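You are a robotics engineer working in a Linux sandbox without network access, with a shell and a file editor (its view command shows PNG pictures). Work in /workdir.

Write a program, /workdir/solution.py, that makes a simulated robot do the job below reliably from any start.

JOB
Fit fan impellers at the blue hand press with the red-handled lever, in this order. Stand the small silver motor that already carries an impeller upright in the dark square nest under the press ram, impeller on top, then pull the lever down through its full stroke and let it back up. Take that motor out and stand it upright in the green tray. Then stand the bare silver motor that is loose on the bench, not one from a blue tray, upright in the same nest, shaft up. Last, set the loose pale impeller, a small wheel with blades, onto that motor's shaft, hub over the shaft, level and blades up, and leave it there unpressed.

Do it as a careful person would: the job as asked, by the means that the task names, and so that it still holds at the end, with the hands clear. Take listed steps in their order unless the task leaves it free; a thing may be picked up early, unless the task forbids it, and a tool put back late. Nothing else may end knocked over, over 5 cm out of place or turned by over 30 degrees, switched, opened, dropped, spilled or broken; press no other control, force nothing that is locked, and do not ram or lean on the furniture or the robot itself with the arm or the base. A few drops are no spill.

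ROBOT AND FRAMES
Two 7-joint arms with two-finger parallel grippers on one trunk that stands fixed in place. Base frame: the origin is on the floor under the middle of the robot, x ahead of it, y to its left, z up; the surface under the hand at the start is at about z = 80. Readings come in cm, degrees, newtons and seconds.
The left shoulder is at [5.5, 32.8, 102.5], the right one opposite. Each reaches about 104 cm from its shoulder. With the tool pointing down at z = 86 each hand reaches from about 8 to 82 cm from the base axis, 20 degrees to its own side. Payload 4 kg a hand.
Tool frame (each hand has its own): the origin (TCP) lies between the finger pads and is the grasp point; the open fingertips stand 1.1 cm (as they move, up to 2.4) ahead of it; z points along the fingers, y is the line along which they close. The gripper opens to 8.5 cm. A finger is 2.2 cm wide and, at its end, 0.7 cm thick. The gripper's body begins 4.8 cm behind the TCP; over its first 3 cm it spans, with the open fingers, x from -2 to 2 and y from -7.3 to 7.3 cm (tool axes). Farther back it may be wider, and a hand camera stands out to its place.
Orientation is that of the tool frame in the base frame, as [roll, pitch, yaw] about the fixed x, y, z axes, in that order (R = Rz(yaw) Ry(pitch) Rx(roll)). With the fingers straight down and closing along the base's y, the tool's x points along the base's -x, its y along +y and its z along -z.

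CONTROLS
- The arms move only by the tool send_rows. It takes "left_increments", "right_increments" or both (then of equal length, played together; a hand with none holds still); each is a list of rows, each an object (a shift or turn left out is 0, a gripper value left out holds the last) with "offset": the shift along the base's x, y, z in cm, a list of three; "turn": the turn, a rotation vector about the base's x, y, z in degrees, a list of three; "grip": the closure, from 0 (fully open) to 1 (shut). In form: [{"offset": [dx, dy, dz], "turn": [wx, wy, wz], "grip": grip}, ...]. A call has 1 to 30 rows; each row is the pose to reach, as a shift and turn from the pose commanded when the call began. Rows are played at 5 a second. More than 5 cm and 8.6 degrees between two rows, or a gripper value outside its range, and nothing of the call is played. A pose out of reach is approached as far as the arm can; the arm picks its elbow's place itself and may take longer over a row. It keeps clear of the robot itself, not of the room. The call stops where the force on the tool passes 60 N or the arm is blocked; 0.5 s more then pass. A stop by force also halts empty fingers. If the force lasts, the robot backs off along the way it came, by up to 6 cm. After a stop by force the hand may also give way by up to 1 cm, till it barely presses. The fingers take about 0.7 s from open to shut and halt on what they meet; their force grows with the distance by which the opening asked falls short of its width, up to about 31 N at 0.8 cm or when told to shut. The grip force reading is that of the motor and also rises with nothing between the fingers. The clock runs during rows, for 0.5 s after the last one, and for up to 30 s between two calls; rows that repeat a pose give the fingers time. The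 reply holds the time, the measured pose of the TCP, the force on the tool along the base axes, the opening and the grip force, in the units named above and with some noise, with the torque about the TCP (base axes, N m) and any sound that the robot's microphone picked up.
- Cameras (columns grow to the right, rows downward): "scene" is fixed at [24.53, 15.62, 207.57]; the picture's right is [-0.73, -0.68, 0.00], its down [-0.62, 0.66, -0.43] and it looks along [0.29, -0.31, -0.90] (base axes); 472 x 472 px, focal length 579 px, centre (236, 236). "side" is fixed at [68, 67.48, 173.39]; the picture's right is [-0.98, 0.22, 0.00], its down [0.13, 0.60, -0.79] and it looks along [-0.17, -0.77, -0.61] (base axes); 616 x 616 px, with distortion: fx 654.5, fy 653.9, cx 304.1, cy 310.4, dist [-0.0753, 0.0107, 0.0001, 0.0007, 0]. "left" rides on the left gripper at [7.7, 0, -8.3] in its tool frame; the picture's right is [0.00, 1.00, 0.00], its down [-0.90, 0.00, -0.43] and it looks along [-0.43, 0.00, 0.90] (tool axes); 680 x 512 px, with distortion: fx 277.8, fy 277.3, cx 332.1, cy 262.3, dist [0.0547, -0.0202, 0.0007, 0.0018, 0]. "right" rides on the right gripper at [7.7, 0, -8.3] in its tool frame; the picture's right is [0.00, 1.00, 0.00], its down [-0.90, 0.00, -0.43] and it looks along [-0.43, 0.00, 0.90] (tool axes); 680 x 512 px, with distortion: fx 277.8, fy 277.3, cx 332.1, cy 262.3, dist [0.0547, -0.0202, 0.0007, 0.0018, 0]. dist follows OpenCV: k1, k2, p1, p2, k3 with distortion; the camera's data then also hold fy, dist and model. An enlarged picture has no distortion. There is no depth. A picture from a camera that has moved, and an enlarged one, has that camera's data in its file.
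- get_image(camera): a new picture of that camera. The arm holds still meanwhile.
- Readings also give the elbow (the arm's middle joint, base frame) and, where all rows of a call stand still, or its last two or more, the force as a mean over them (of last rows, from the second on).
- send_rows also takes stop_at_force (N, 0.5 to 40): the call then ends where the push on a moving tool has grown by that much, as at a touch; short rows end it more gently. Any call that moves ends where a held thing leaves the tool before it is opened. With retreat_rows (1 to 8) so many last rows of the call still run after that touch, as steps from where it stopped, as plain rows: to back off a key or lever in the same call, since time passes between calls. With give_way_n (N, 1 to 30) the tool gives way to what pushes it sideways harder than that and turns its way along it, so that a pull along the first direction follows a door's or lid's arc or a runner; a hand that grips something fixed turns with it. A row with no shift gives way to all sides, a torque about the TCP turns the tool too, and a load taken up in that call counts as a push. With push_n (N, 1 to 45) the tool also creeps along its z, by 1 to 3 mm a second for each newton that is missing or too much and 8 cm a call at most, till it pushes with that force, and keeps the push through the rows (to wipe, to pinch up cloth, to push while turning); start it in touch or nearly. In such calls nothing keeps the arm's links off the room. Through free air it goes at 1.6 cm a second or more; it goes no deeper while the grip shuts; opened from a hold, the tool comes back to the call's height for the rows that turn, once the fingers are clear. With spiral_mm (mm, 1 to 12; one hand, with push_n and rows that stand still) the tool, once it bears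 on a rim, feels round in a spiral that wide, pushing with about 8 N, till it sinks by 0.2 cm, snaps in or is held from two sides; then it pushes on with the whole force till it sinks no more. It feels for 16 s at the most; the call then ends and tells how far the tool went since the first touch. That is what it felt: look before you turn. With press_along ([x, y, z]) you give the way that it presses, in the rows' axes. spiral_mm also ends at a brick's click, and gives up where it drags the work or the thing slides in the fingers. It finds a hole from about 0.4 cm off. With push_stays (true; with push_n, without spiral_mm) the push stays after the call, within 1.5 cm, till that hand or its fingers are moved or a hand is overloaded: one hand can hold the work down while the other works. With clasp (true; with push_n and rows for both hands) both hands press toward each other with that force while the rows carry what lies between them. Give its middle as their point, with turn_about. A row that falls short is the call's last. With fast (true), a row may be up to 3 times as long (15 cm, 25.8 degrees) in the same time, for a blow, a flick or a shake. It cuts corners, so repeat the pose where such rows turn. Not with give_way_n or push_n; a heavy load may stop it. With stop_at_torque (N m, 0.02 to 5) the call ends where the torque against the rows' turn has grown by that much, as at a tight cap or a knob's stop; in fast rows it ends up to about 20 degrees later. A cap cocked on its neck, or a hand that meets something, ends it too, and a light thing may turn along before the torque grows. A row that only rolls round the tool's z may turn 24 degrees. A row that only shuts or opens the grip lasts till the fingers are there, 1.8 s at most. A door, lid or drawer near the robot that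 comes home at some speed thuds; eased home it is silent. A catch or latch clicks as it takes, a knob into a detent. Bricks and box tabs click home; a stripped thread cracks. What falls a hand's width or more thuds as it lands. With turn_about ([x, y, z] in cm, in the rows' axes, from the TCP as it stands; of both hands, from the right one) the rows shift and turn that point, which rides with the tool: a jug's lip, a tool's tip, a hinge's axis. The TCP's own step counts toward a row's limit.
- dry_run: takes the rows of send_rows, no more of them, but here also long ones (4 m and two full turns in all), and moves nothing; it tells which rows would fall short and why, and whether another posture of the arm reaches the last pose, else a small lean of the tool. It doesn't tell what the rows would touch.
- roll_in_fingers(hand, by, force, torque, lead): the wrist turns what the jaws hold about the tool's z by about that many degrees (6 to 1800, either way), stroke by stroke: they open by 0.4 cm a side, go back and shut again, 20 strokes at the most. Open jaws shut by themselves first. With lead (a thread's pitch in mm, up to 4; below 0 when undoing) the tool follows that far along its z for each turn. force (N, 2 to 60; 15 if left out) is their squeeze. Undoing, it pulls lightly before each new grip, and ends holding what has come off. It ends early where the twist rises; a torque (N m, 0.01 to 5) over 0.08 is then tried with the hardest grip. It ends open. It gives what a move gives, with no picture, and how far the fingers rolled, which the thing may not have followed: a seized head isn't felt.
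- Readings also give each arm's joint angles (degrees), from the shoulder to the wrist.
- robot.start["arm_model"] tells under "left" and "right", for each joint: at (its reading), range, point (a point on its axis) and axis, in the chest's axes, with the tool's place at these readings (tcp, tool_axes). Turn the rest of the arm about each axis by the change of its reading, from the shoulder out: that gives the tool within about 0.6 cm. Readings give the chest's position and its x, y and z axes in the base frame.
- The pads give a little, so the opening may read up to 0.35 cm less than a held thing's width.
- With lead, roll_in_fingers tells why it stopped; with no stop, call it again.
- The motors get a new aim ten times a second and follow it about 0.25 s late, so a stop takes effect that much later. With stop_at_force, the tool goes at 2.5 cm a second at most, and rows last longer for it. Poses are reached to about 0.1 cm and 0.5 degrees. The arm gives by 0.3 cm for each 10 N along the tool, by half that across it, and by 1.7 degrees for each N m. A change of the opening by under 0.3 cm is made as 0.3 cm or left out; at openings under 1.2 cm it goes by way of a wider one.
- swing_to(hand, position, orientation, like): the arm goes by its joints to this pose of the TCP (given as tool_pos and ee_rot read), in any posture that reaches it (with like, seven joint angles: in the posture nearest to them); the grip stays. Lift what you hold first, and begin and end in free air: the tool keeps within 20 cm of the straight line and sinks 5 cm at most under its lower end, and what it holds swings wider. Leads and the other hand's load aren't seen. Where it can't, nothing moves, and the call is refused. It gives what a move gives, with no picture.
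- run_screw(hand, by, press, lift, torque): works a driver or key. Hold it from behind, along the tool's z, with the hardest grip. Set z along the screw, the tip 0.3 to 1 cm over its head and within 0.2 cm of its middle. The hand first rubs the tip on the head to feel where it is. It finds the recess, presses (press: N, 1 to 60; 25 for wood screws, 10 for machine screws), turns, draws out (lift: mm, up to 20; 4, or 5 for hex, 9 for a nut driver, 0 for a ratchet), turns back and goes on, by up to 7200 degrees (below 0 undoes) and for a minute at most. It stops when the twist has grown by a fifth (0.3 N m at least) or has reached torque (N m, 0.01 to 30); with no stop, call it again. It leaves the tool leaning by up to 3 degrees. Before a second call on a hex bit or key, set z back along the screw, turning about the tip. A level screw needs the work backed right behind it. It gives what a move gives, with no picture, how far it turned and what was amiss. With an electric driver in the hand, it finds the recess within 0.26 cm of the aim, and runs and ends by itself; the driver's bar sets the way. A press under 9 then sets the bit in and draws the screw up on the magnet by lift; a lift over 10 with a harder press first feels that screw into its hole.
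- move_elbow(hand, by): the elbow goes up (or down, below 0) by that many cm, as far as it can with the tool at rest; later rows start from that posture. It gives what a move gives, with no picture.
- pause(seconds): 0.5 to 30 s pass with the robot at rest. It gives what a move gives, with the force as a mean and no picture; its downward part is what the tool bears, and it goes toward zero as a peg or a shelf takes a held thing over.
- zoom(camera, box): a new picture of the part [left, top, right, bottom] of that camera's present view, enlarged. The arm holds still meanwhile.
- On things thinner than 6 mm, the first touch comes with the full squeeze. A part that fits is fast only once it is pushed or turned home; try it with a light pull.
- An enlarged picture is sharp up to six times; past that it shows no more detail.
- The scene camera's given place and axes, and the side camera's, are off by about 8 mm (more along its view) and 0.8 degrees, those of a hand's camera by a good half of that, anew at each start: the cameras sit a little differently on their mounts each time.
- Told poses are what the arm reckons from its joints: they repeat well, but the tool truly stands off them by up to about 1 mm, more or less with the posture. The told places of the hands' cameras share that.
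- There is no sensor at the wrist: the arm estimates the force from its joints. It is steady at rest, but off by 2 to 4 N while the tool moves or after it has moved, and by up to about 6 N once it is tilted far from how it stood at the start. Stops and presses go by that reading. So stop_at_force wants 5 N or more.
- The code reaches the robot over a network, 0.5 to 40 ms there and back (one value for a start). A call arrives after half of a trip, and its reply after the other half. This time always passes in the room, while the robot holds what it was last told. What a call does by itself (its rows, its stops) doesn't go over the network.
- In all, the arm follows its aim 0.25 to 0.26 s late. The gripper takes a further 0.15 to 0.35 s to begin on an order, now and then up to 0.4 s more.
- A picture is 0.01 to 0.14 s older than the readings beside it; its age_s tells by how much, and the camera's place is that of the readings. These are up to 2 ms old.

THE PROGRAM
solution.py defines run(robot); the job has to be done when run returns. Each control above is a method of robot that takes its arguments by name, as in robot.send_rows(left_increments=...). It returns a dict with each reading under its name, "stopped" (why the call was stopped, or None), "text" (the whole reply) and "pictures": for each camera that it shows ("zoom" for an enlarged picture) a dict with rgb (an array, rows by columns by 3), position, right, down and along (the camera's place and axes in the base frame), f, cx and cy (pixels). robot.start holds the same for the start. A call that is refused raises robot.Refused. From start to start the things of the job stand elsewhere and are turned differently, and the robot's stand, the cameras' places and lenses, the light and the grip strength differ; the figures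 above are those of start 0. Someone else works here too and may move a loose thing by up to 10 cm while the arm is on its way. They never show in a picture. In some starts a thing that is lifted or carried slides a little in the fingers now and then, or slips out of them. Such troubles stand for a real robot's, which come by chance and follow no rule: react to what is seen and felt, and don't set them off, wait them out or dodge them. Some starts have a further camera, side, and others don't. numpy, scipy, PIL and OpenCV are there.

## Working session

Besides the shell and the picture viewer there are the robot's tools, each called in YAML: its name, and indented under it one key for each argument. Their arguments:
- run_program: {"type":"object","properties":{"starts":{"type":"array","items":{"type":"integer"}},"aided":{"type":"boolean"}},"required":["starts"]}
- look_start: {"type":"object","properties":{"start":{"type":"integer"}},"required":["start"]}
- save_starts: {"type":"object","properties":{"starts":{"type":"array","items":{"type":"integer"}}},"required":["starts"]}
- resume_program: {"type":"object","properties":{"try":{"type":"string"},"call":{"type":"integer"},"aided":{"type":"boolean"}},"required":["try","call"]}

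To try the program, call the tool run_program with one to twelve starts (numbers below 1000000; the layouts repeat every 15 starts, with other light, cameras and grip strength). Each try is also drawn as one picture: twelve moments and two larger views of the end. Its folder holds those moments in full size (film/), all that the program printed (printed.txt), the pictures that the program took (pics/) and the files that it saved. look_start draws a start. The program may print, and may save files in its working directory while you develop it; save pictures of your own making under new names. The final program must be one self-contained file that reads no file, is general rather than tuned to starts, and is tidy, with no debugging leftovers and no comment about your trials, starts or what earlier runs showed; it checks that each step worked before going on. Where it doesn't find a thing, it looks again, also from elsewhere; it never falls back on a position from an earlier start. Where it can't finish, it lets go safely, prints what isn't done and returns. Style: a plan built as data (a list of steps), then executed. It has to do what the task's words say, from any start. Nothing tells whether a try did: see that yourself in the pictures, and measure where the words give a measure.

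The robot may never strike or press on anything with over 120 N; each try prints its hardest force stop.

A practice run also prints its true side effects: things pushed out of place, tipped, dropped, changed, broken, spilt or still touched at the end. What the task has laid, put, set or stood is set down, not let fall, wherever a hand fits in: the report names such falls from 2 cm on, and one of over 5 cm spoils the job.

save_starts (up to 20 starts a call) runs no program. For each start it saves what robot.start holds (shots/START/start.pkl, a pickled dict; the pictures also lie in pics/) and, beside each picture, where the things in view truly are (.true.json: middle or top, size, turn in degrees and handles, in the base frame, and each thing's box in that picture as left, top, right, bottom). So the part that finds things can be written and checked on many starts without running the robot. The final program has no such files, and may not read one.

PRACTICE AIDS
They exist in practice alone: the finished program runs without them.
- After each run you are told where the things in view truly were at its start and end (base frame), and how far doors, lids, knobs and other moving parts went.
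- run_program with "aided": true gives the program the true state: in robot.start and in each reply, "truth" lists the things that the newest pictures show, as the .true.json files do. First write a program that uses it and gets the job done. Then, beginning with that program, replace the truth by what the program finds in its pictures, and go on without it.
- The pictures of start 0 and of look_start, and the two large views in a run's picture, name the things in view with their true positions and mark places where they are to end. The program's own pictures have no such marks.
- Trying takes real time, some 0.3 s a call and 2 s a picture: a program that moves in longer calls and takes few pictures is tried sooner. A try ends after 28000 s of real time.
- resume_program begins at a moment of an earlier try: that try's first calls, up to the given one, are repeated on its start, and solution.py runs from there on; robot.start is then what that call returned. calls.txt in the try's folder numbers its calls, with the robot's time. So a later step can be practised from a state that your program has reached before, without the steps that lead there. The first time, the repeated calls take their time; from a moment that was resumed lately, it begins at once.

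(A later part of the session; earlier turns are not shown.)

run_program:
  starts: [156,157,158,159,160,161,162,163,164,165,166,167]

```text
start 156: the program ran to its end; ended at 242 s after 150 calls; force stops 0; side effects: none; picture: runs/043_start156/film.png
truly, at the start (base frame, cm): motor with loose impeller middle [55.2, 13.2, 82.6], turned -124.0 degrees; arbor press nest top [68.0, 8.0, 83.8], turned -90.0 degrees; arbor press lever middle [74.5, 2.0, 116.3], turned to -0.0 degrees (shut 0.0, open 100.0); passed tray top [43.4, -40.5, 80.4], turned -118.0 degrees; untested small motor middle [45.5, -2.4, 82.6], turned 126.0 degrees; unchecked impeller middle [44.8, -15.0, 80.8], turned -134.0 degrees; passed tray middle [43.4, -40.5, 81.5], turned -118.0 degrees; motor tester ram middle [70.0, -25.0, 103.9], slid to 0.0 (shut 0.0, open 8.5); impeller middle [55.2, 13.2, 85.5], slid to 0.0 (shut 0.0, open 0.5); arbor press ram middle [68.0, 8.0, 106.5], slid to -0.0 (shut 0.0, open 6.0); motor tester power switch middle [67.5, -37.7, 84.8], turned to 0.0 degrees (shut 0.0, open 70.0); motor tester start button middle [68.1, -43.0, 84.5], slid to -0.0 (shut 0.0, open 0.4); motor reject tray middle [40.0, -64.3, 82.5], turned 0.0 degrees
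truly, at the end (base frame, cm): motor with loose impeller middle [42.1, -47.8, 83.0], turned -178.0 degrees; arbor press nest top [68.0, 8.0, 83.8], turned -90.0 degrees; arbor press lever middle [74.5, 2.0, 116.3], turned to -0.0 degrees (shut 0.0, open 100.0); passed tray top [43.4, -40.5, 80.4], turned -118.0 degrees; untested small motor middle [68.0, 7.9, 86.4], turned 90.0 degrees; unchecked impeller middle [68.0, 7.9, 89.9], turned -96.0 degrees; arbor press ram middle [68.0, 8.0, 106.5], slid to 0.0 (shut 0.0, open 6.0); motor tester ram middle [70.0, -25.0, 103.9], slid to 0.0 (shut 0.0, open 8.5); motor bench tools drawer middle [42.0, -18.0, 69.0], slid to 0.0 (shut 0.0, open 35.2); motor reject tray middle [40.0, -64.3, 82.5], turned 0.0 degrees; impeller middle [42.1, -47.8, 85.4], slid to 0.5 (shut 0.0, open 0.5)
truly, parts that move: arbor press lever turns from 0 (shut) to 100 (open) degrees: -0 at the start, -0 to 100 on the way, -0 at the end; motor tester ram slides from 0 (shut) to 85 (open) mm: 0 at the start, 0 to 0 on the way, 0 at the end; impeller slides from 0 (shut) to 5 (open) mm: 0 at the start, 0 to 5 on the way, 5 at the end; arbor press ram slides from 0 (shut) to 60 (open) mm: -0 at the start, -0 to 60 on the way, 0 at the end; motor tester power switch turns from 0 (shut) to 70 (open) degrees: 0 at the start, 0 to 0 on the way, 0 at the end; motor tester start button slides from 0 (shut) to 4 (open) mm: -0 at the start, -0 to -0 on the way, -0 at the end; impeller balancer power switch turns from 0 (shut) to 70 (open) degrees: 0 at the start, 0 to 0 on the way, 0 at the end; motor bench tools drawer slides from 0 (shut) to 352 (open) mm: 0 at the start, 0 to 0 on the way, 0 at the end
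The job is done.

start 157: the program ran to its end; ended at 224 s after 147 calls; force stops 0; side effects: none; picture: runs/043_start157/film.png
truly, at the start (base frame, cm): motor with loose impeller middle [59.3, 14.0, 82.6], turned 149.0 degrees; arbor press nest top [73.0, 13.0, 83.8], turned -90.0 degrees; arbor press lever middle [79.5, 7.0, 116.3], turned to -0.0 degrees (shut 0.0, open 100.0); passed tray top [43.7, -15.3, 80.4], turned 135.0 degrees; untested small motor middle [66.4, -2.2, 82.6], turned -148.0 degrees; unchecked impeller middle [46.5, 4.6, 80.8], turned -154.0 degrees; motor reject tray middle [45.0, -41.9, 82.5], turned 0.0 degrees; passed tray middle [43.7, -15.3, 81.5], turned 135.0 degrees; impeller middle [59.3, 14.0, 85.5], slid to 0.0 (shut 0.0, open 0.5); motor tester ram middle [75.0, -20.0, 103.9], slid to 0.0 (shut 0.0, open 8.5); arbor press ram middle [73.0, 13.0, 106.5], slid to -0.0 (shut 0.0, open 6.0)
truly, at the end (base frame, cm): motor with loose impeller middle [46.2, -20.7, 83.0], turned 128.0 degrees; arbor press nest top [73.0, 13.0, 83.8], turned -90.0 degrees; arbor press lever middle [79.5, 7.0, 116.3], turned to -0.0 degrees (shut 0.0, open 100.0); passed tray top [43.7, -15.3, 80.4], turned 135.0 degrees; untested small motor middle [73.1, 13.0, 86.4], turned -148.0 degrees; unchecked impeller middle [73.1, 13.1, 89.9], turned -84.0 degrees; arbor press ram middle [73.0, 13.0, 106.5], slid to 0.0 (shut 0.0, open 6.0); passed tray middle [43.7, -15.3, 81.5], turned 135.0 degrees; motor tester ram middle [75.0, -20.0, 103.9], slid to 0.0 (shut 0.0, open 8.5); impeller middle [46.2, -20.7, 85.4], slid to 0.5 (shut 0.0, open 0.5); motor bench tools drawer middle [47.0, -13.0, 69.0], slid to 0.0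 (shut 0.0, open 35.2); to check tray middle [43.0, -66.9, 81.5], turned -90.0 degrees
truly, parts that move: arbor press lever turns from 0 (shut) to 100 (open) degrees: -0 at the start, -0 to 100 on the way, -0 at the end; impeller slides from 0 (shut) to 5 (open) mm: 0 at the start, 0 to 5 on the way, 5 at the end; motor tester ram slides from 0 (shut) to 85 (open) mm: 0 at the start, 0 to 0 on the way, 0 at the end; arbor press ram slides from 0 (shut) to 60 (open) mm: -0 at the start, -0 to 60 on the way, 0 at the end; impeller balancer power switch turns from 0 (shut) to 70 (open) degrees: 0 at the start, 0 to 0 on the way, 0 at the end; motor bench tools drawer slides from 0 (shut) to 352 (open) mm: 0 at the start, 0 to 0 on the way, 0 at the end; motor tester power switch turns from 0 (shut) to 70 (open) degrees: 0 at the start, 0 to 0 on the way, 0 at the end; motor tester start button slides from 0 (shut) to 4 (open) mm: -0 at the start, -0 to -0 on the way, -0 at the end
The job is done.

start 158: the program ran to its end; ended at 382 s after 231 calls; force stops 0; side effects: none; picture: runs/043_start158/film.png
truly, at the start (base frame, cm): motor with loose impeller middle [56.9, 25.3, 82.6], turned 25.0 degrees; arbor press nest top [78.0, 8.0, 83.8], turned -90.0 degrees; arbor press lever middle [84.5, 2.0, 116.3], turned to -0.0 degrees (shut 0.0, open 100.0); passed tray top [45.7, -22.9, 80.4], turned 111.0 degrees; untested small motor middle [66.0, -7.3, 82.6], turned -16.0 degrees; unchecked impeller middle [49.9, -2.2, 80.8], turned -107.0 degrees; impeller middle [56.9, 25.3, 85.5], slid to 0.0 (shut 0.0, open 0.5); passed tray middle [45.7, -22.9, 81.5], turned 111.0 degrees; motor reject tray middle [50.0, -45.7, 82.5], turned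 0.0 degrees; motor tester ram middle [80.0, -25.0, 103.9], slid to 0.0 (shut 0.0, open 8.5)
truly, at the end (base frame, cm): motor with loose impeller middle [46.5, -31.5, 83.0], turned -64.0 degrees; arbor press nest top [78.0, 8.0, 83.8], turned -90.0 degrees; arbor press lever middle [84.5, 2.0, 116.3], turned to -0.0 degrees (shut 0.0, open 100.0); passed tray top [45.7, -22.9, 80.4], turned 111.0 degrees; untested small motor middle [77.7, 7.8, 86.4], turned 9.0 degrees; unchecked impeller middle [77.6, 7.9, 89.9], turned -52.0 degrees; arbor press ram middle [78.0, 8.0, 106.5], slid to 0.0 (shut 0.0, open 6.0); motor tester ram middle [80.0, -25.0, 103.9], slid to 0.0 (shut 0.0, open 8.5); motor bench tools drawer middle [52.0, -18.0, 69.0], slid to 0.0 (shut 0.0, open 35.2); passed tray middle [45.7, -22.9, 81.5], turned 111.0 degrees
truly, parts that move: arbor press lever turns from 0 (shut) to 100 (open) degrees: -0 at the start, -0 to 100 on the way, -0 at the end; impeller slides from 0 (shut) to 5 (open) mm: 0 at the start, 0 to 5 on the way, 5 at the end; motor tester ram slides from 0 (shut) to 85 (open) mm: 0 at the start, 0 to 0 on the way, 0 at the end; arbor press ram slides from 0 (shut) to 60 (open) mm: -0 at the start, -0 to 60 on the way, 0 at the end; motor bench tools drawer slides from 0 (shut) to 352 (open) mm: 0 at the start, 0 to 0 on the way, 0 at the end; motor tester power switch turns from 0 (shut) to 70 (open) degrees: 0 at the start, 0 to 0 on the way, 0 at the end; motor tester start button slides from 0 (shut) to 4 (open) mm: -0 at the start, -0 to -0 on the way, -0 at the end; motor bench impellers drawer slides from 0 (shut) to 352 (open) mm: 0 at the start, 0 to 0 on the way, 0 at the end
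Trouble while trying to stand the motor that carries an impeller in the nest: the motor with the loose impeller is not seen in the fingers.
The job is done.

start 159: the program ran to its end; ended at 375 s after 219 calls; force stops 0; side effects: none; picture: runs/043_start159/film.png
truly, at the start (base frame, cm): motor with loose impeller middle [65.9, 39.8, 82.6], turned 89.0 degrees; arbor press nest top [73.0, 23.0, 83.8], turned -90.0 degrees; arbor press lever middle [79.5, 17.0, 116.3], turned to -0.0 degrees (shut 0.0, open 100.0); passed tray top [58.1, -25.7, 80.4], turned -22.0 degrees; untested small motor middle [58.6, 11.6, 82.6], turned 174.0 degrees; unchecked impeller middle [48.7, 13.7, 80.8], turned 11.0 degrees; motor reject tray middle [45.0, -50.3, 82.5], turned 0.0 degrees; arbor press ram middle [73.0, 23.0, 106.5], slid to -0.0 (shut 0.0, open 6.0); passed tray middle [58.1, -25.7, 81.5], turned -22.0 degrees; impeller middle [65.9, 39.8, 85.5], slid to 0.0 (shut 0.0, open 0.5); impeller balancer power switch middle [56.5, -56.0, 84.0], turned to 0.0 degrees (shut 0.0, open 70.0)
truly, at the end (base frame, cm): motor with loose impeller middle [64.0, -25.9, 83.0], turned 48.0 degrees; arbor press nest top [73.0, 23.0, 83.8], turned -90.0 degrees; arbor press lever middle [79.5, 17.0, 116.3], turned to -0.0 degrees (shut 0.0, open 100.0); passed tray top [58.1, -25.7, 80.4], turned -22.0 degrees; untested small motor middle [73.0, 23.0, 86.4], turned 175.0 degrees; unchecked impeller middle [72.9, 23.0, 89.9], turned -15.0 degrees; arbor press ram middle [73.0, 23.0, 106.5], slid to 0.0 (shut 0.0, open 6.0); motor tester ram middle [75.0, -10.0, 103.9], slid to 0.0 (shut 0.0, open 8.5); motor bench tools drawer middle [47.0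, -3.0, 69.0], slid to 0.0 (shut 0.0, open 35.2); to check tray middle [43.0, -75.3, 81.5], turned -90.0 degrees; motor reject tray middle [45.0, -50.3, 82.5], turned 0.0 degrees
truly, parts that move: arbor press lever turns from 0 (shut) to 100 (open) degrees: -0 at the start, -0 to 100 on the way, -0 at the end; arbor press ram slides from 0 (shut) to 60 (open) mm: -0 at the start, -0 to 60 on the way, 0 at the end; impeller slides from 0 (shut) to 5 (open) mm: 0 at the start, 0 to 5 on the way, 5 at the end; impeller balancer power switch turns from 0 (shut) to 70 (open) degrees: 0 at the start, 0 to 0 on the way, 0 at the end; motor tester ram slides from 0 (shut) to 85 (open) mm: 0 at the start, 0 to 0 on the way, 0 at the end; motor bench tools drawer slides from 0 (shut) to 352 (open) mm: 0 at the start, 0 to 0 on the way, 0 at the end; motor tester power switch turns from 0 (shut) to 70 (open) degrees: 0 at the start, 0 to 0 on the way, 0 at the end; motor tester start button slides from 0 (shut) to 4 (open) mm: -0 at the start, -0 to -0 on the way, -0 at the end
Trouble while trying to stand that motor in the green tray: the arm was stopped: stopped in row 24 (left hand): the held thing left the tool; the commanded pose is now the measured one.
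The job is done.

start 160: the program ran to its end; ended at 230 s after 148 calls; force stops 0; side effects: none; picture: runs/043_start160/film.png
truly, at the start (base frame, cm): motor with loose impeller middle [53.3, 8.0, 82.6], turned 56.0 degrees; arbor press nest top [68.0, 8.0, 83.8], turned -90.0 degrees; arbor press lever middle [74.5, 2.0, 116.3], turned to -0.0 degrees (shut 0.0, open 100.0); passed tray top [49.6, -43.7, 80.4], turned -164.0 degrees; untested small motor middle [34.4, -13.2, 82.6], turned -100.0 degrees; unchecked impeller middle [51.3, -14.2, 80.8], turned 22.0 degrees; motor tester ram middle [70.0, -25.0, 103.9], slid to 0.0 (shut 0.0, open 8.5); passed tray middle [49.6, -43.7, 81.5], turned -164.0 degrees; arbor press ram middle [68.0, 8.0, 106.5], slid to -0.0 (shut 0.0, open 6.0); impeller middle [53.3, 8.0, 85.5], slid to 0.0 (shut 0.0, open 0.5); motor tester power switch middle [67.5, -37.7, 84.8], turned to 0.0 degrees (shut 0.0, open 70.0); motor tester start button middle [68.1, -43.0, 84.5], slid to -0.0 (shut 0.0, open 0.4); motor reject tray middle [40.0, -64.4, 82.5], turned 0.0 degrees
truly, at the end (base frame, cm): motor with loose impeller middle [56.3, -36.8, 83.0], turned 11.0 degrees; arbor press nest top [68.0, 8.0, 83.8], turned -90.0 degrees; arbor press lever middle [74.5, 2.0, 116.3], turned to -0.0 degrees (shut 0.0, open 100.0); passed tray top [49.6, -43.7, 80.4], turned -164.0 degrees; untested small motor middle [67.9, 7.9, 86.4], turned -40.0 degrees; unchecked impeller middle [67.8, 8.0, 89.9], turned 42.0 degrees; arbor press ram middle [68.0, 8.0, 106.5], slid to 0.0 (shut 0.0, open 6.0); motor tester ram middle [70.0, -25.0, 103.9], slid to 0.0 (shut 0.0, open 8.5); motor bench tools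 drawer middle [42.0, -18.0, 69.0], slid to 0.0 (shut 0.0, open 35.2); motor reject tray middle [40.0, -64.4, 82.5], turned 0.0 degrees
truly, parts that move: arbor press lever turns from 0 (shut) to 100 (open) degrees: -0 at the start, -0 to 100 on the way, -0 at the end; motor tester ram slides from 0 (shut) to 85 (open) mm: 0 at the start, 0 to 0 on the way, 0 at the end; arbor press ram slides from 0 (shut) to 60 (open) mm: -0 at the start, -0 to 60 on the way, 0 at the end; impeller slides from 0 (shut) to 5 (open) mm: 0 at the start, 0 to 5 on the way, 5 at the end; motor tester power switch turns from 0 (shut) to 70 (open) degrees: 0 at the start, 0 to 0 on the way, 0 at the end; motor tester start button slides from 0 (shut) to 4 (open) mm: -0 at the start, -0 to -0 on the way, -0 at the end; impeller balancer power switch turns from 0 (shut) to 70 (open) degrees: 0 at the start, 0 to 0 on the way, 0 at the end; motor bench tools drawer slides from 0 (shut) to 352 (open) mm: 0 at the start, 0 to 0 on the way, 0 at the end
The job is done.

start 161: the program ran to its end; ended at 240 s after 152 calls; force stops 0; side effects: none; picture: runs/043_start161/film.png
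truly, at the start (base frame, cm): motor with loose impeller middle [54.9, 22.8, 82.6], turned 72.0 degrees; arbor press nest top [68.0, 8.0, 83.8], turned -90.0 degrees; arbor press lever middle [74.5, 2.0, 116.3], turned to -0.0 degrees (shut 0.0, open 100.0); passed tray top [39.5, -21.6, 80.4], turned 87.0 degrees; untested small motor middle [54.5, 16.0, 82.6], turned -14.0 degrees; unchecked impeller middle [40.7, -1.4, 80.8], turned 124.0 degrees; impeller middle [54.9, 22.8, 85.5], slid to 0.0 (shut 0.0, open 0.5); motor reject tray middle [40.0, -47.3, 82.5], turned 0.0 degrees; passed tray middle [39.5, -21.6, 81.5], turned 87.0 degrees; motor tester ram middle [70.0, -25.0, 103.9], slid to 0.0 (shut 0.0, open 8.5); arbor press ram middle [68.0, 8.0, 106.5], slid to -0.0 (shut 0.0, open 6.0); motor tester power switch middle [67.5, -37.7, 84.8], turned to 0.0 degrees (shut 0.0, open 70.0); motor tester start button middle [68.1, -43.0, 84.5], slid to -0.0 (shut 0.0, open 0.4)
truly, at the end (base frame, cm): motor with loose impeller middle [42.8, -26.0, 83.0], turned 62.0 degrees; arbor press nest top [68.0, 8.0, 83.8], turned -90.0 degrees; arbor press lever middle [74.5, 2.0, 116.3], turned to -0.0 degrees (shut 0.0, open 100.0); passed tray top [39.5, -21.6, 80.4], turned 87.0 degrees; untested small motor middle [68.0, 8.0, 86.4], turned -27.0 degrees; unchecked impeller middle [68.0, 8.0, 89.9], turned -161.0 degrees; arbor press ram middle [68.0, 8.0, 106.5], slid to 0.0 (shut 0.0, open 6.0); passed tray middle [39.5, -21.6, 81.5], turned 87.0 degrees; motor tester ram middle [70.0, -25.0, 103.9], slid to 0.0 (shut 0.0, open 8.5); impeller middle [42.8, -26.0, 85.4], slid to 0.5 (shut 0.0, open 0.5); motor bench tools drawer middle [42.0, -18.0, 69.0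], slid to 0.0 (shut 0.0, open 35.2); to check tray middle [38.0, -72.3, 81.5], turned -90.0 degrees; motor reject tray middle [40.0, -47.3, 82.5], turned 0.0 degrees
truly, parts that move: arbor press lever turns from 0 (shut) to 100 (open) degrees: -0 at the start, -0 to 100 on the way, -0 at the end; impeller slides from 0 (shut) to 5 (open) mm: 0 at the start, 0 to 5 on the way, 5 at the end; motor tester ram slides from 0 (shut) to 85 (open) mm: 0 at the start, 0 to 0 on the way, 0 at the end; arbor press ram slides from 0 (shut) to 60 (open) mm: -0 at the start, -0 to 60 on the way, 0 at the end; motor tester power switch turns from 0 (shut) to 70 (open) degrees: 0 at the start, 0 to 0 on the way, 0 at the end; motor tester start button slides from 0 (shut) to 4 (open) mm: -0 at the start, -0 to -0 on the way, -0 at the end; impeller balancer power switch turns from 0 (shut) to 70 (open) degrees: 0 at the start, 0 to 0 on the way, 0 at the end; motor bench tools drawer slides from 0 (shut) to 352 (open) mm: 0 at the start, 0 to 0 on the way, 0 at the end
The job is done.

start 162: the program ran to its end; ended at 245 s after 154 calls; force stops 0; side effects: none; picture: runs/043_start162/film.png
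truly, at the start (base frame, cm): motor with loose impeller middle [48.7, 25.9, 82.6], turned 24.0 degrees; arbor press nest top [68.0, 13.0, 83.8], turned -90.0 degrees; arbor press lever middle [74.5, 7.0, 116.3], turned to -0.0 degrees (shut 0.0, open 100.0); passed tray top [41.3, -24.1, 80.4], turned -95.0 degrees; untested small motor middle [51.1, 32.9, 82.6], turned -143.0 degrees; unchecked impeller middle [41.4, -5.9, 80.8], turned -26.0 degrees; impeller middle [48.7, 25.9, 85.5], slid to 0.0 (shut 0.0, open 0.5); passed tray middle [41.3, -24.1, 81.5], turned -95.0 degrees; motor reject tray middle [40.0, -46.2, 82.5], turned 0.0 degrees; motor tester ram middle [70.0, -20.0, 103.9], slid to 0.0 (shut 0.0, open 8.5); arbor press ram middle [68.0, 13.0, 106.5], slid to -0.0 (shut 0.0, open 6.0); motor tester power switch middle [67.5, -32.7, 84.8], turned to 0.0 degrees (shut 0.0, open 70.0); motor tester start button middle [68.1, -38.0, 84.5], slid to -0.0 (shut 0.0, open 0.4)
truly, at the end (base frame, cm): motor with loose impeller middle [44.4, -28.6, 83.0], turned -44.0 degrees; arbor press nest top [68.0, 13.0, 83.8], turned -90.0 degrees; arbor press lever middle [74.5, 7.0, 116.3], turned to -0.0 degrees (shut 0.0, open 100.0); passed tray top [41.3, -24.1, 80.4], turned -95.0 degrees; untested small motor middle [67.9, 12.9, 86.4], turned -178.0 degrees; unchecked impeller middle [67.8, 12.9, 89.9], turned 45.0 degrees; arbor press ram middle [68.0, 13.0, 106.5], slid to 0.0 (shut 0.0, open 6.0); motor tester ram middle [70.0, -20.0, 103.9], slid to 0.0 (shut 0.0, open 8.5); to check tray middle [38.0, -71.2, 81.5], turned -90.0 degrees; motor bench tools drawer middle [42.0, -13.0, 69.0], slid to 0.0 (shut 0.0, open 35.2); motor reject tray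 middle [40.0, -46.2, 82.5], turned 0.0 degrees; passed tray middle [41.3, -24.1, 81.5], turned -95.0 degrees
truly, parts that move: arbor press lever turns from 0 (shut) to 100 (open) degrees: -0 at the start, -0 to 100 on the way, -0 at the end; impeller slides from 0 (shut) to 5 (open) mm: 0 at the start, 0 to 5 on the way, 5 at the end; motor tester ram slides from 0 (shut) to 85 (open) mm: 0 at the start, 0 to 0 on the way, 0 at the end; arbor press ram slides from 0 (shut) to 60 (open) mm: -0 at the start, -0 to 60 on the way, 0 at the end; motor tester power switch turns from 0 (shut) to 70 (open) degrees: 0 at the start, 0 to 0 on the way, 0 at the end; motor tester start button slides from 0 (shut) to 4 (open) mm: -0 at the start, -0 to -0 on the way, -0 at the end; impeller balancer power switch turns from 0 (shut) to 70 (open) degrees: 0 at the start, 0 to 0 on the way, 0 at the end; motor bench tools drawer slides from 0 (shut) to 352 (open) mm: 0 at the start, 0 to 0 on the way, 0 at the end
The job is done.

start 163: the program ran to its end; ended at 302 s after 194 calls; force stops 0; side effects: none; picture: runs/043_start163/film.png
truly, at the start (base frame, cm): motor with loose impeller middle [69.9, 17.5, 82.6], turned 60.0 degrees; arbor press nest top [78.0, 18.0, 83.8], turned -90.0 degrees; arbor press lever middle [84.5, 12.0, 116.3], turned to -0.0 degrees (shut 0.0, open 100.0); passed tray top [46.5, -20.0, 80.4], turned -168.0 degrees; untested small motor middle [63.2, 6.7, 82.6], turned -164.0 degrees; unchecked impeller middle [54.9, 1.1, 80.8], turned 97.0 degrees; motor reject tray middle [50.0, -41.2, 82.5], turned 0.0 degrees; passed tray middle [46.5, -20.0, 81.5], turned -168.0 degrees; arbor press ram middle [78.0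, 18.0, 106.5], slid to -0.0 (shut 0.0, open 6.0)
truly, at the end (base frame, cm): motor with loose impeller middle [54.5, -18.0, 83.0], turned 64.0 degrees; arbor press nest top [78.0, 18.0, 83.8], turned -90.0 degrees; arbor press lever middle [84.5, 12.0, 116.3], turned to -0.0 degrees (shut 0.0, open 100.0); passed tray top [46.5, -20.0, 80.4], turned -168.0 degrees; untested small motor middle [78.0, 17.9, 86.4], turned -138.0 degrees; unchecked impeller middle [78.0, 17.9, 89.9], turned 99.0 degrees; arbor press ram middle [78.0, 18.0, 106.5], slid to 0.0 (shut 0.0, open 6.0); motor tester ram middle [80.0, -15.0, 103.9], slid to 0.0 (shut 0.0, open 8.5); motor bench tools drawer middle [52.0, -8.0, 69.0], slid to 0.0 (shut 0.0, open 35.2); impeller middle [54.5, -18.0, 85.4], slid to 0.5 (shut 0.0, open 0.5)
truly, parts that move: arbor press lever turns from 0 (shut) to 100 (open) degrees: -0 at the start, -0 to 100 on the way, -0 at the end; arbor press ram slides from 0 (shut) to 60 (open) mm: -0 at the start, -0 to 60 on the way, 0 at the end; impeller balancer power switch turns from 0 (shut) to 70 (open) degrees: 0 at the start, 0 to 0 on the way, 0 at the end; impeller slides from 0 (shut) to 5 (open) mm: 0 at the start, 0 to 5 on the way, 5 at the end; motor bench tools drawer slides from 0 (shut) to 352 (open) mm: 0 at the start, 0 to 0 on the way, 0 at the end; motor tester ram slides from 0 (shut) to 85 (open) mm: 0 at the start, 0 to 0 on the way, 0 at the end; motor tester power switch turns from 0 (shut) to 70 (open) degrees: 0 at the start, 0 to 0 on the way, 0 at the end; motor tester start button slides from 0 (shut) to 4 (open) mm: -0 at the start, -0 to -0 on the way, -0 at the end
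Trouble while trying to stand the bare motor in the nest: the arm was stopped: stopped in row 17 (left hand): the held thing left the tool; the commanded pose is now the measured one.
The job is done.

start 164: the program ran to its end; ended at 452 s after 264 calls; force stops 0; side effects: none; picture: runs/043_start164/film.png
truly, at the start (base frame, cm): motor with loose impeller middle [66.6, 20.7, 82.6], turned -122.0 degrees; arbor press nest top [83.0, 13.0, 83.8], turned -90.0 degrees; arbor press lever middle [89.5, 7.0, 116.3], turned to -0.0 degrees (shut 0.0, open 100.0); passed tray top [57.6, -26.4, 80.4], turned 14.0 degrees; untested small motor middle [54.6, 21.7, 82.6], turned 120.0 degrees; unchecked impeller middle [54.6, -9.0, 80.8], turned 91.0 degrees; passed tray middle [57.6, -26.4, 81.5], turned 14.0 degrees; motor reject tray middle [58.4, -52.0, 82.5], turned 0.0 degrees; impeller middle [66.6, 20.7, 85.5], slid to 0.0 (shut 0.0, open 0.5)
truly, at the end (base frame, cm): motor with loose impeller middle [62.2, -27.5, 83.0], turned -96.0 degrees; arbor press nest top [83.0, 13.0, 83.8], turned -90.0 degrees; arbor press lever middle [89.5, 7.0, 116.3], turned to -0.0 degrees (shut 0.0, open 100.0); passed tray top [57.6, -26.4, 80.4], turned 14.0 degrees; untested small motor middle [83.1, 13.0, 86.4], turned 90.0 degrees; unchecked impeller middle [83.2, 13.0, 89.9], turned 93.0 degrees; arbor press ram middle [83.0, 13.0, 106.5], slid to 0.0 (shut 0.0, open 6.0); motor tester ram middle [85.0, -20.0, 103.9], slid to 0.0 (shut 0.0, open 8.5); motor bench tools drawer middle [57.0, -13.0, 69.0], slid to 0.0 (shut 0.0, open 35.2); impeller middle [62.2, -27.5, 85.4], slid to 0.5 (shut 0.0, open 0.5)
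truly, parts that move: arbor press lever turns from 0 (shut) to 100 (open) degrees: -0 at the start, -0 to 99.8 on the way, -0 at the end; impeller slides from 0 (shut) to 5 (open) mm: 0 at the start, 0 to 5 on the way, 5 at the end; arbor press ram slides from 0 (shut) to 60 (open) mm: -0 at the start, -0 to 59.9 on the way, 0 at the end; motor bench tools drawer slides from 0 (shut) to 352 (open) mm: 0 at the start, 0 to 0 on the way, 0 at the end; motor tester ram slides from 0 (shut) to 85 (open) mm: 0 at the start, 0 to 0 on the way, 0 at the end; motor tester power switch turns from 0 (shut) to 70 (open) degrees: 0 at the start, 0 to 0 on the way, 0 at the end; motor tester start button slides from 0 (shut) to 4 (open) mm: -0 at the start, -0 to -0 on the way, -0 at the end; impeller balancer power switch turns from 0 (shut) to 70 (open) degrees: 0 at the start, 0 to 0 on the way, 0 at the end
Trouble while trying to stand that motor in the green tray: the arm was stopped: stopped in row 24 (left hand): the held thing left the tool; the commanded pose is now the measured one.
Trouble while trying to stand that motor in the green tray: the arm was stopped: stopped in row 10 (left hand): the held thing left the tool; the commanded pose is now the measured one.
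Trouble while trying to stand that motor in the green tray: the arm was stopped: stopped in row 8 (left hand): the held thing left the tool; the commanded pose is now the measured one.
The job is done.

start 165: the program ran to its end; ended at 228 s after 144 calls; force stops 0; side effects: none; picture: runs/043_start165/film.png
truly, at the start (base frame, cm): motor with loose impeller middle [56.9, 0.5, 82.6], turned 3.0 degrees; arbor press nest top [68.0, 3.0, 83.8], turned -90.0 degrees; arbor press lever middle [74.5, -3.0, 116.3], turned to -0.0 degrees (shut 0.0, open 100.0); passed tray top [49.2, -45.5, 80.4], turned -92.0 degrees; untested small motor middle [47.2, -18.0, 82.6], turned 145.0 degrees; unchecked impeller middle [40.6, -13.8, 80.8], turned 82.0 degrees; motor tester ram middle [70.0, -30.0, 103.9], slid to 0.0 (shut 0.0, open 8.5); passed tray middle [49.2, -45.5, 81.5], turned -92.0 degrees; motor tester power switch middle [67.5, -42.7, 84.8], turned to 0.0 degrees (shut 0.0, open 70.0); arbor press ram middle [68.0, 3.0, 106.5], slid to -0.0 (shut 0.0, open 6.0); motor tester start button middle [68.1, -48.0, 84.5], slid to -0.0 (shut 0.0, open 0.4)
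truly, at the end (base frame, cm): motor with loose impeller middle [51.2, -50.1, 83.0], turned -24.0 degrees; arbor press nest top [68.0, 3.0, 83.8], turned -90.0 degrees; arbor press lever middle [74.5, -3.0, 116.3], turned to -0.0 degrees (shut 0.0, open 100.0); passed tray top [49.2, -45.5, 80.4], turned -92.0 degrees; untested small motor middle [68.0, 2.9, 86.4], turned -165.0 degrees; unchecked impeller middle [68.0, 2.9, 89.9], turned 145.0 degrees; arbor press ram middle [68.0, 3.0, 106.5], slid to 0.0 (shut 0.0, open 6.0); motor tester ram middle [70.0, -30.0, 103.9], slid to 0.0 (shut 0.0, open 8.5); motor bench tools drawer middle [42.0, -23.0, 69.0], slid to 0.0 (shut 0.0, open 35.2); motor reject tray middle [40.0, -68.3, 82.5], turned 0.0 degrees
truly, parts that move: arbor press lever turns from 0 (shut) to 100 (open) degrees: -0 at the start, -0 to 100 on the way, -0 at the end; motor tester ram slides from 0 (shut) to 85 (open) mm: 0 at the start, 0 to 0 on the way, 0 at the end; motor tester power switch turns from 0 (shut) to 70 (open) degrees: 0 at the start, 0 to 0 on the way, 0 at the end; arbor press ram slides from 0 (shut) to 60 (open) mm: -0 at the start, -0 to 60 on the way, 0 at the end; motor tester start button slides from 0 (shut) to 4 (open) mm: -0 at the start, -0 to -0 on the way, -0 at the end; impeller balancer power switch turns from 0 (shut) to 70 (open) degrees: 0 at the start, 0 to 0 on the way, 0 at the end; impeller slides from 0 (shut) to 5 (open) mm: 0 at the start, 0 to 5 on the way, 5 at the end; motor bench tools drawer slides from 0 (shut) to 352 (open) mm: 0 at the start, 0 to 0 on the way, 0 at the end
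The job is done.

start 166: the program ran to its end; ended at 314 s after 212 calls; force stops 0; side effects: none; picture: runs/043_start166/film.png
truly, at the start (base frame, cm): motor with loose impeller middle [65.6, 19.3, 82.6], turned 137.0 degrees; arbor press nest top [68.0, 8.0, 83.8], turned -90.0 degrees; arbor press lever middle [74.5, 2.0, 116.3], turned to -0.0 degrees (shut 0.0, open 100.0); passed tray top [37.9, -22.1, 80.4], turned 90.0 degrees; untested small motor middle [51.5, 6.1, 82.6], turned 90.0 degrees; unchecked impeller middle [39.9, -3.9, 80.8], turned -77.0 degrees; passed tray middle [37.9, -22.1, 81.5], turned 90.0 degrees; motor reject tray middle [40.0, -48.1, 82.5], turned 0.0 degrees; motor tester ram middle [70.0, -25.0, 103.9], slid to 0.0 (shut 0.0, open 8.5); arbor press ram middle [68.0, 8.0, 106.5], slid to -0.0 (shut 0.0, open 6.0); motor tester power switch middle [67.5, -37.7, 84.8], turned to 0.0 degrees (shut 0.0, open 70.0); impeller middle [65.6, 19.3, 85.5], slid to 0.0 (shut 0.0, open 0.5); motor tester start button middle [68.1, -43.0, 84.5], slid to -0.0 (shut 0.0, open 0.4)
truly, at the end (base frame, cm): motor with loose impeller middle [36.0, -27.6, 83.0], turned 147.0 degrees; arbor press nest top [68.0, 8.0, 83.8], turned -90.0 degrees; arbor press lever middle [74.5, 2.0, 116.3], turned to -0.0 degrees (shut 0.0, open 100.0); passed tray top [37.9, -22.1, 80.4], turned 90.0 degrees; untested small motor middle [68.1, 8.0, 86.4], turned 155.0 degrees; unchecked impeller middle [68.1, 8.0, 89.9], turned 10.0 degrees; arbor press ram middle [68.0, 8.0, 106.5], slid to 0.0 (shut 0.0, open 6.0); motor tester ram middle [70.0, -25.0, 103.9], slid to 0.0 (shut 0.0, open 8.5); passed tray middle [37.9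, -22.1, 81.5], turned 90.0 degrees; motor bench tools drawer middle [42.0, -18.0, 69.0], slid to 0.0 (shut 0.0, open 35.2); to check tray middle [38.0, -73.1, 81.5], turned -90.0 degrees; impeller middle [36.0, -27.6, 85.4], slid to 0.5 (shut 0.0, open 0.5); motor reject tray middle [40.0, -48.1, 82.5], turned 0.0 degrees
truly, parts that move: arbor press lever turns from 0 (shut) to 100 (open) degrees: -0 at the start, -0 to 100 on the way, -0 at the end; motor tester ram slides from 0 (shut) to 85 (open) mm: 0 at the start, 0 to 0 on the way, 0 at the end; arbor press ram slides from 0 (shut) to 60 (open) mm: -0 at the start, -0 to 60 on the way, 0 at the end; motor tester power switch turns from 0 (shut) to 70 (open) degrees: 0 at the start, 0 to 0 on the way, 0 at the end; impeller slides from 0 (shut) to 5 (open) mm: 0 at the start, 0 to 5 on the way, 5 at the end; motor tester start button slides from 0 (shut) to 4 (open) mm: -0 at the start, -0 to -0 on the way, -0 at the end; impeller balancer power switch turns from 0 (shut) to 70 (open) degrees: 0 at the start, 0 to 0 on the way, 0 at the end; motor bench tools drawer slides from 0 (shut) to 352 (open) mm: 0 at the start, 0 to 0 on the way, 0 at the end
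Trouble while trying to set the loose impeller on that shaft: the arm was stopped: stopped in row 12 (left hand): the held thing left the tool; the commanded pose is now the measured one.
Trouble while trying to set the loose impeller on that shaft: the arm was stopped: stopped in row 16 (left hand): the held thing left the tool; the commanded pose is now the measured one.
Trouble while trying to set the loose impeller on that shaft: the arm was stopped: stopped in row 11 (left hand): the held thing left the tool; the commanded pose is now the measured one.
The job is done.

start 167: the program ran to its end; ended at 370 s after 246 calls; force stops 0; side effects: motor new tipped; picture: runs/043_start167/film.png
truly, at the start (base frame, cm): motor with loose impeller middle [56.8, 9.9, 82.6], turned 165.0 degrees; arbor press nest top [68.0, 3.0, 83.8], turned -90.0 degrees; arbor press lever middle [74.5, -3.0, 116.3], turned to -0.0 degrees (shut 0.0, open 100.0); passed tray top [50.0, -42.3, 80.4], turned -102.0 degrees; untested small motor middle [64.5, -7.0, 82.6], turned 7.0 degrees; unchecked impeller middle [50.0, -22.0, 80.8], turned -64.0 degrees; motor tester ram middle [70.0, -30.0, 103.9], slid to 0.0 (shut 0.0, open 8.5); passed tray middle [50.0, -42.3, 81.5], turned -102.0 degrees; impeller middle [56.8, 9.9, 85.5], slid to 0.0 (shut 0.0, open 0.5); motor tester power switch middle [67.5, -42.7, 84.8], turned to 0.0 degrees (shut 0.0, open 70.0); arbor press ram middle [68.0, 3.0, 106.5], slid to -0.0 (shut 0.0, open 6.0); motor tester start button middle [68.1, -48.0, 84.5], slid to -0.0 (shut 0.0, open 0.4)
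truly, at the end (base frame, cm): motor with loose impeller middle [52.7, -47.2, 83.0], turned 130.0 degrees; arbor press nest top [68.0, 3.0, 83.8], turned -90.0 degrees; arbor press lever middle [74.5, -3.0, 116.3], turned to -0.0 degrees (shut 0.0, open 100.0); passed tray top [50.0, -42.3, 80.4], turned -102.0 degrees; untested small motor middle [68.6, -9.0, 81.4], turned 65.0 degrees; unchecked impeller middle [50.0, -22.0, 80.8], turned -64.0 degrees; motor tester ram middle [70.0, -30.0, 103.9], slid to 0.0 (shut 0.0, open 8.5); passed tray middle [50.0, -42.3, 81.5], turned -102.0 degrees; impeller middle [52.7, -47.2, 85.4], slid to 0.5 (shut 0.0, open 0.5); arbor press ram middle [68.0, 3.0, 106.5], slid to 0.0 (shut 0.0, open 6.0); motor bench tools drawer middle [42.0, -23.0, 69.0], slid to 0.0 (shut 0.0, open 35.2); motor reject tray middle [40.0, -68.7, 82.5], turned 0.0 degrees; motor tester power switch middle [67.5, -42.7, 84.8], turned to 0.0 degrees (shut 0.0, open 70.0)
truly, parts that move: arbor press lever turns from 0 (shut) to 100 (open) degrees: -0 at the start, -0 to 99.9 on the way, -0 at the end; motor tester ram slides from 0 (shut) to 85 (open) mm: 0 at the start, 0 to 0 on the way, 0 at the end; impeller slides from 0 (shut) to 5 (open) mm: 0 at the start, 0 to 5 on the way, 5 at the end; motor tester power switch turns from 0 (shut) to 70 (open) degrees: 0 at the start, 0 to 0 on the way, 0 at the end; arbor press ram slides from 0 (shut) to 60 (open) mm: -0 at the start, -0 to 60 on the way, 0 at the end; motor tester start button slides from 0 (shut) to 4 (open) mm: -0 at the start, -0 to -0 on the way, -0 at the end; impeller balancer power switch turns from 0 (shut) to 70 (open) degrees: 0 at the start, 0 to 0 on the way, 0 at the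 end; motor bench tools drawer slides from 0 (shut) to 352 (open) mm: 0 at the start, 0 to 0 on the way, 0 at the end
Trouble while trying to stand the bare motor in the nest: the arm was stopped: stopped in row 7 (left hand): the held thing left the tool; the commanded pose is now the measured one.
Trouble while trying to stand the bare motor in the nest: no free way to take the fallen bare motor and set it down.
Trouble while trying to stand the bare motor in the nest: no free way to take the fallen bare motor and set it down.
Trouble while trying to stand the bare motor in the nest: no free way to take the fallen bare motor and set it down.
Trouble while trying to stand the bare motor in the nest: no free way to take the fallen bare motor and set it down.
Trouble while trying to stand the bare motor in the nest: no free way to take the fallen bare motor and set it down.
Trouble while trying to stand the bare motor in the nest: no free way to take the fallen bare motor and set it down.
Trouble while trying to stand the bare motor in the nest: no free way to take the fallen bare motor and set it down.
Not done: stand the bare motor in the nest; measure where its shaft stands; set the loose impeller on that shaft; take the hand away.
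```

```bash
cd /workdir && cp solution.py solution_v43.py && rm -rf src_v43 && cp -r src src_v43 && ls runs/043_start167/pics/*.png | sed 's/.*\///' | tr '\n' ' '
```

```text
000_left.png 000_right.png 000_scene.png 000_side.png 012_zoom.png 015_left.png 017_zoom.png 019_zoom.png 023_left.png 025_zoom.png 029_left.png 042_left.png 044_zoom.png 052_zoom.png 055_zoom.png 063_left.png 065_zoom.png 067_zoom.png 088_zoom.png 091_left.png 094_zoom.png 102_left.png 104_zoom.png 107_zoom.png 113_left.png 115_zoom.png 121_left.png 123_zoom.png 132_left.png 134_zoom.png 137_zoom.png 139_zoom.png 151_left.png 154_left.png 157_left.png 161_left.png 163_zoom.png 165_zoom.png 170_left.png 174_left.png 177_left.png 180_left.png 182_zoom.png 184_zoom.png 190_left.png 193_left.png 196_left.png 200_left.png 202_zoom.png 204_zoom.png 210_left.png 213_left.png 216_left.png 219_left.png 221_zoom.png 223_zoom.png 229_left.png 232_left.png 235_left.png 238_left.png 240_zoom.png 243_zoom.png 248_left.png 251_left.png 255_left.png 258_left.png 260_zoom.png 262_zoom.png 268_left.png 271_left.png 274_left.png 277_left.png 279_zoom.png 281_zoom.png 
```

View /workdir/runs/043_start167/film.png

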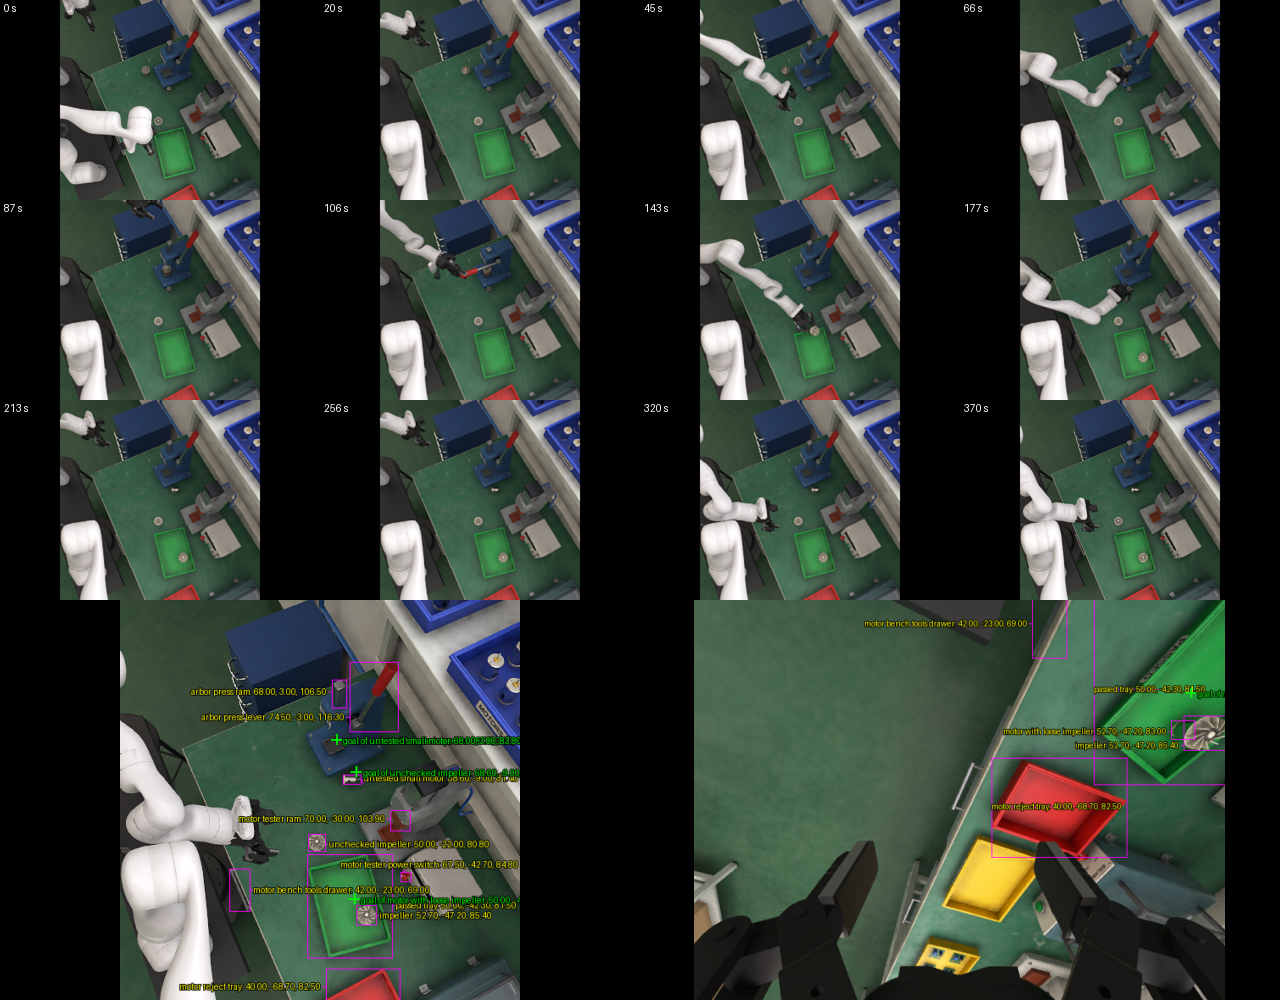

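```bash
cd /workdir && python - <<'E'
import cv2,numpy as np
p='runs/043_start167/pics/'
ims=[cv2.resize(cv2.imread(p+f),(510,384)) for f in ('121_left.png','132_left.png','134_zoom.png','154_left.png','137_zoom.png','139_zoom.png')]
cv2.imwrite('v/t.png',np.vstack([np.hstack(ims[:3]),np.hstack(ims[3:])]))
E
```

```text
(no output)
```

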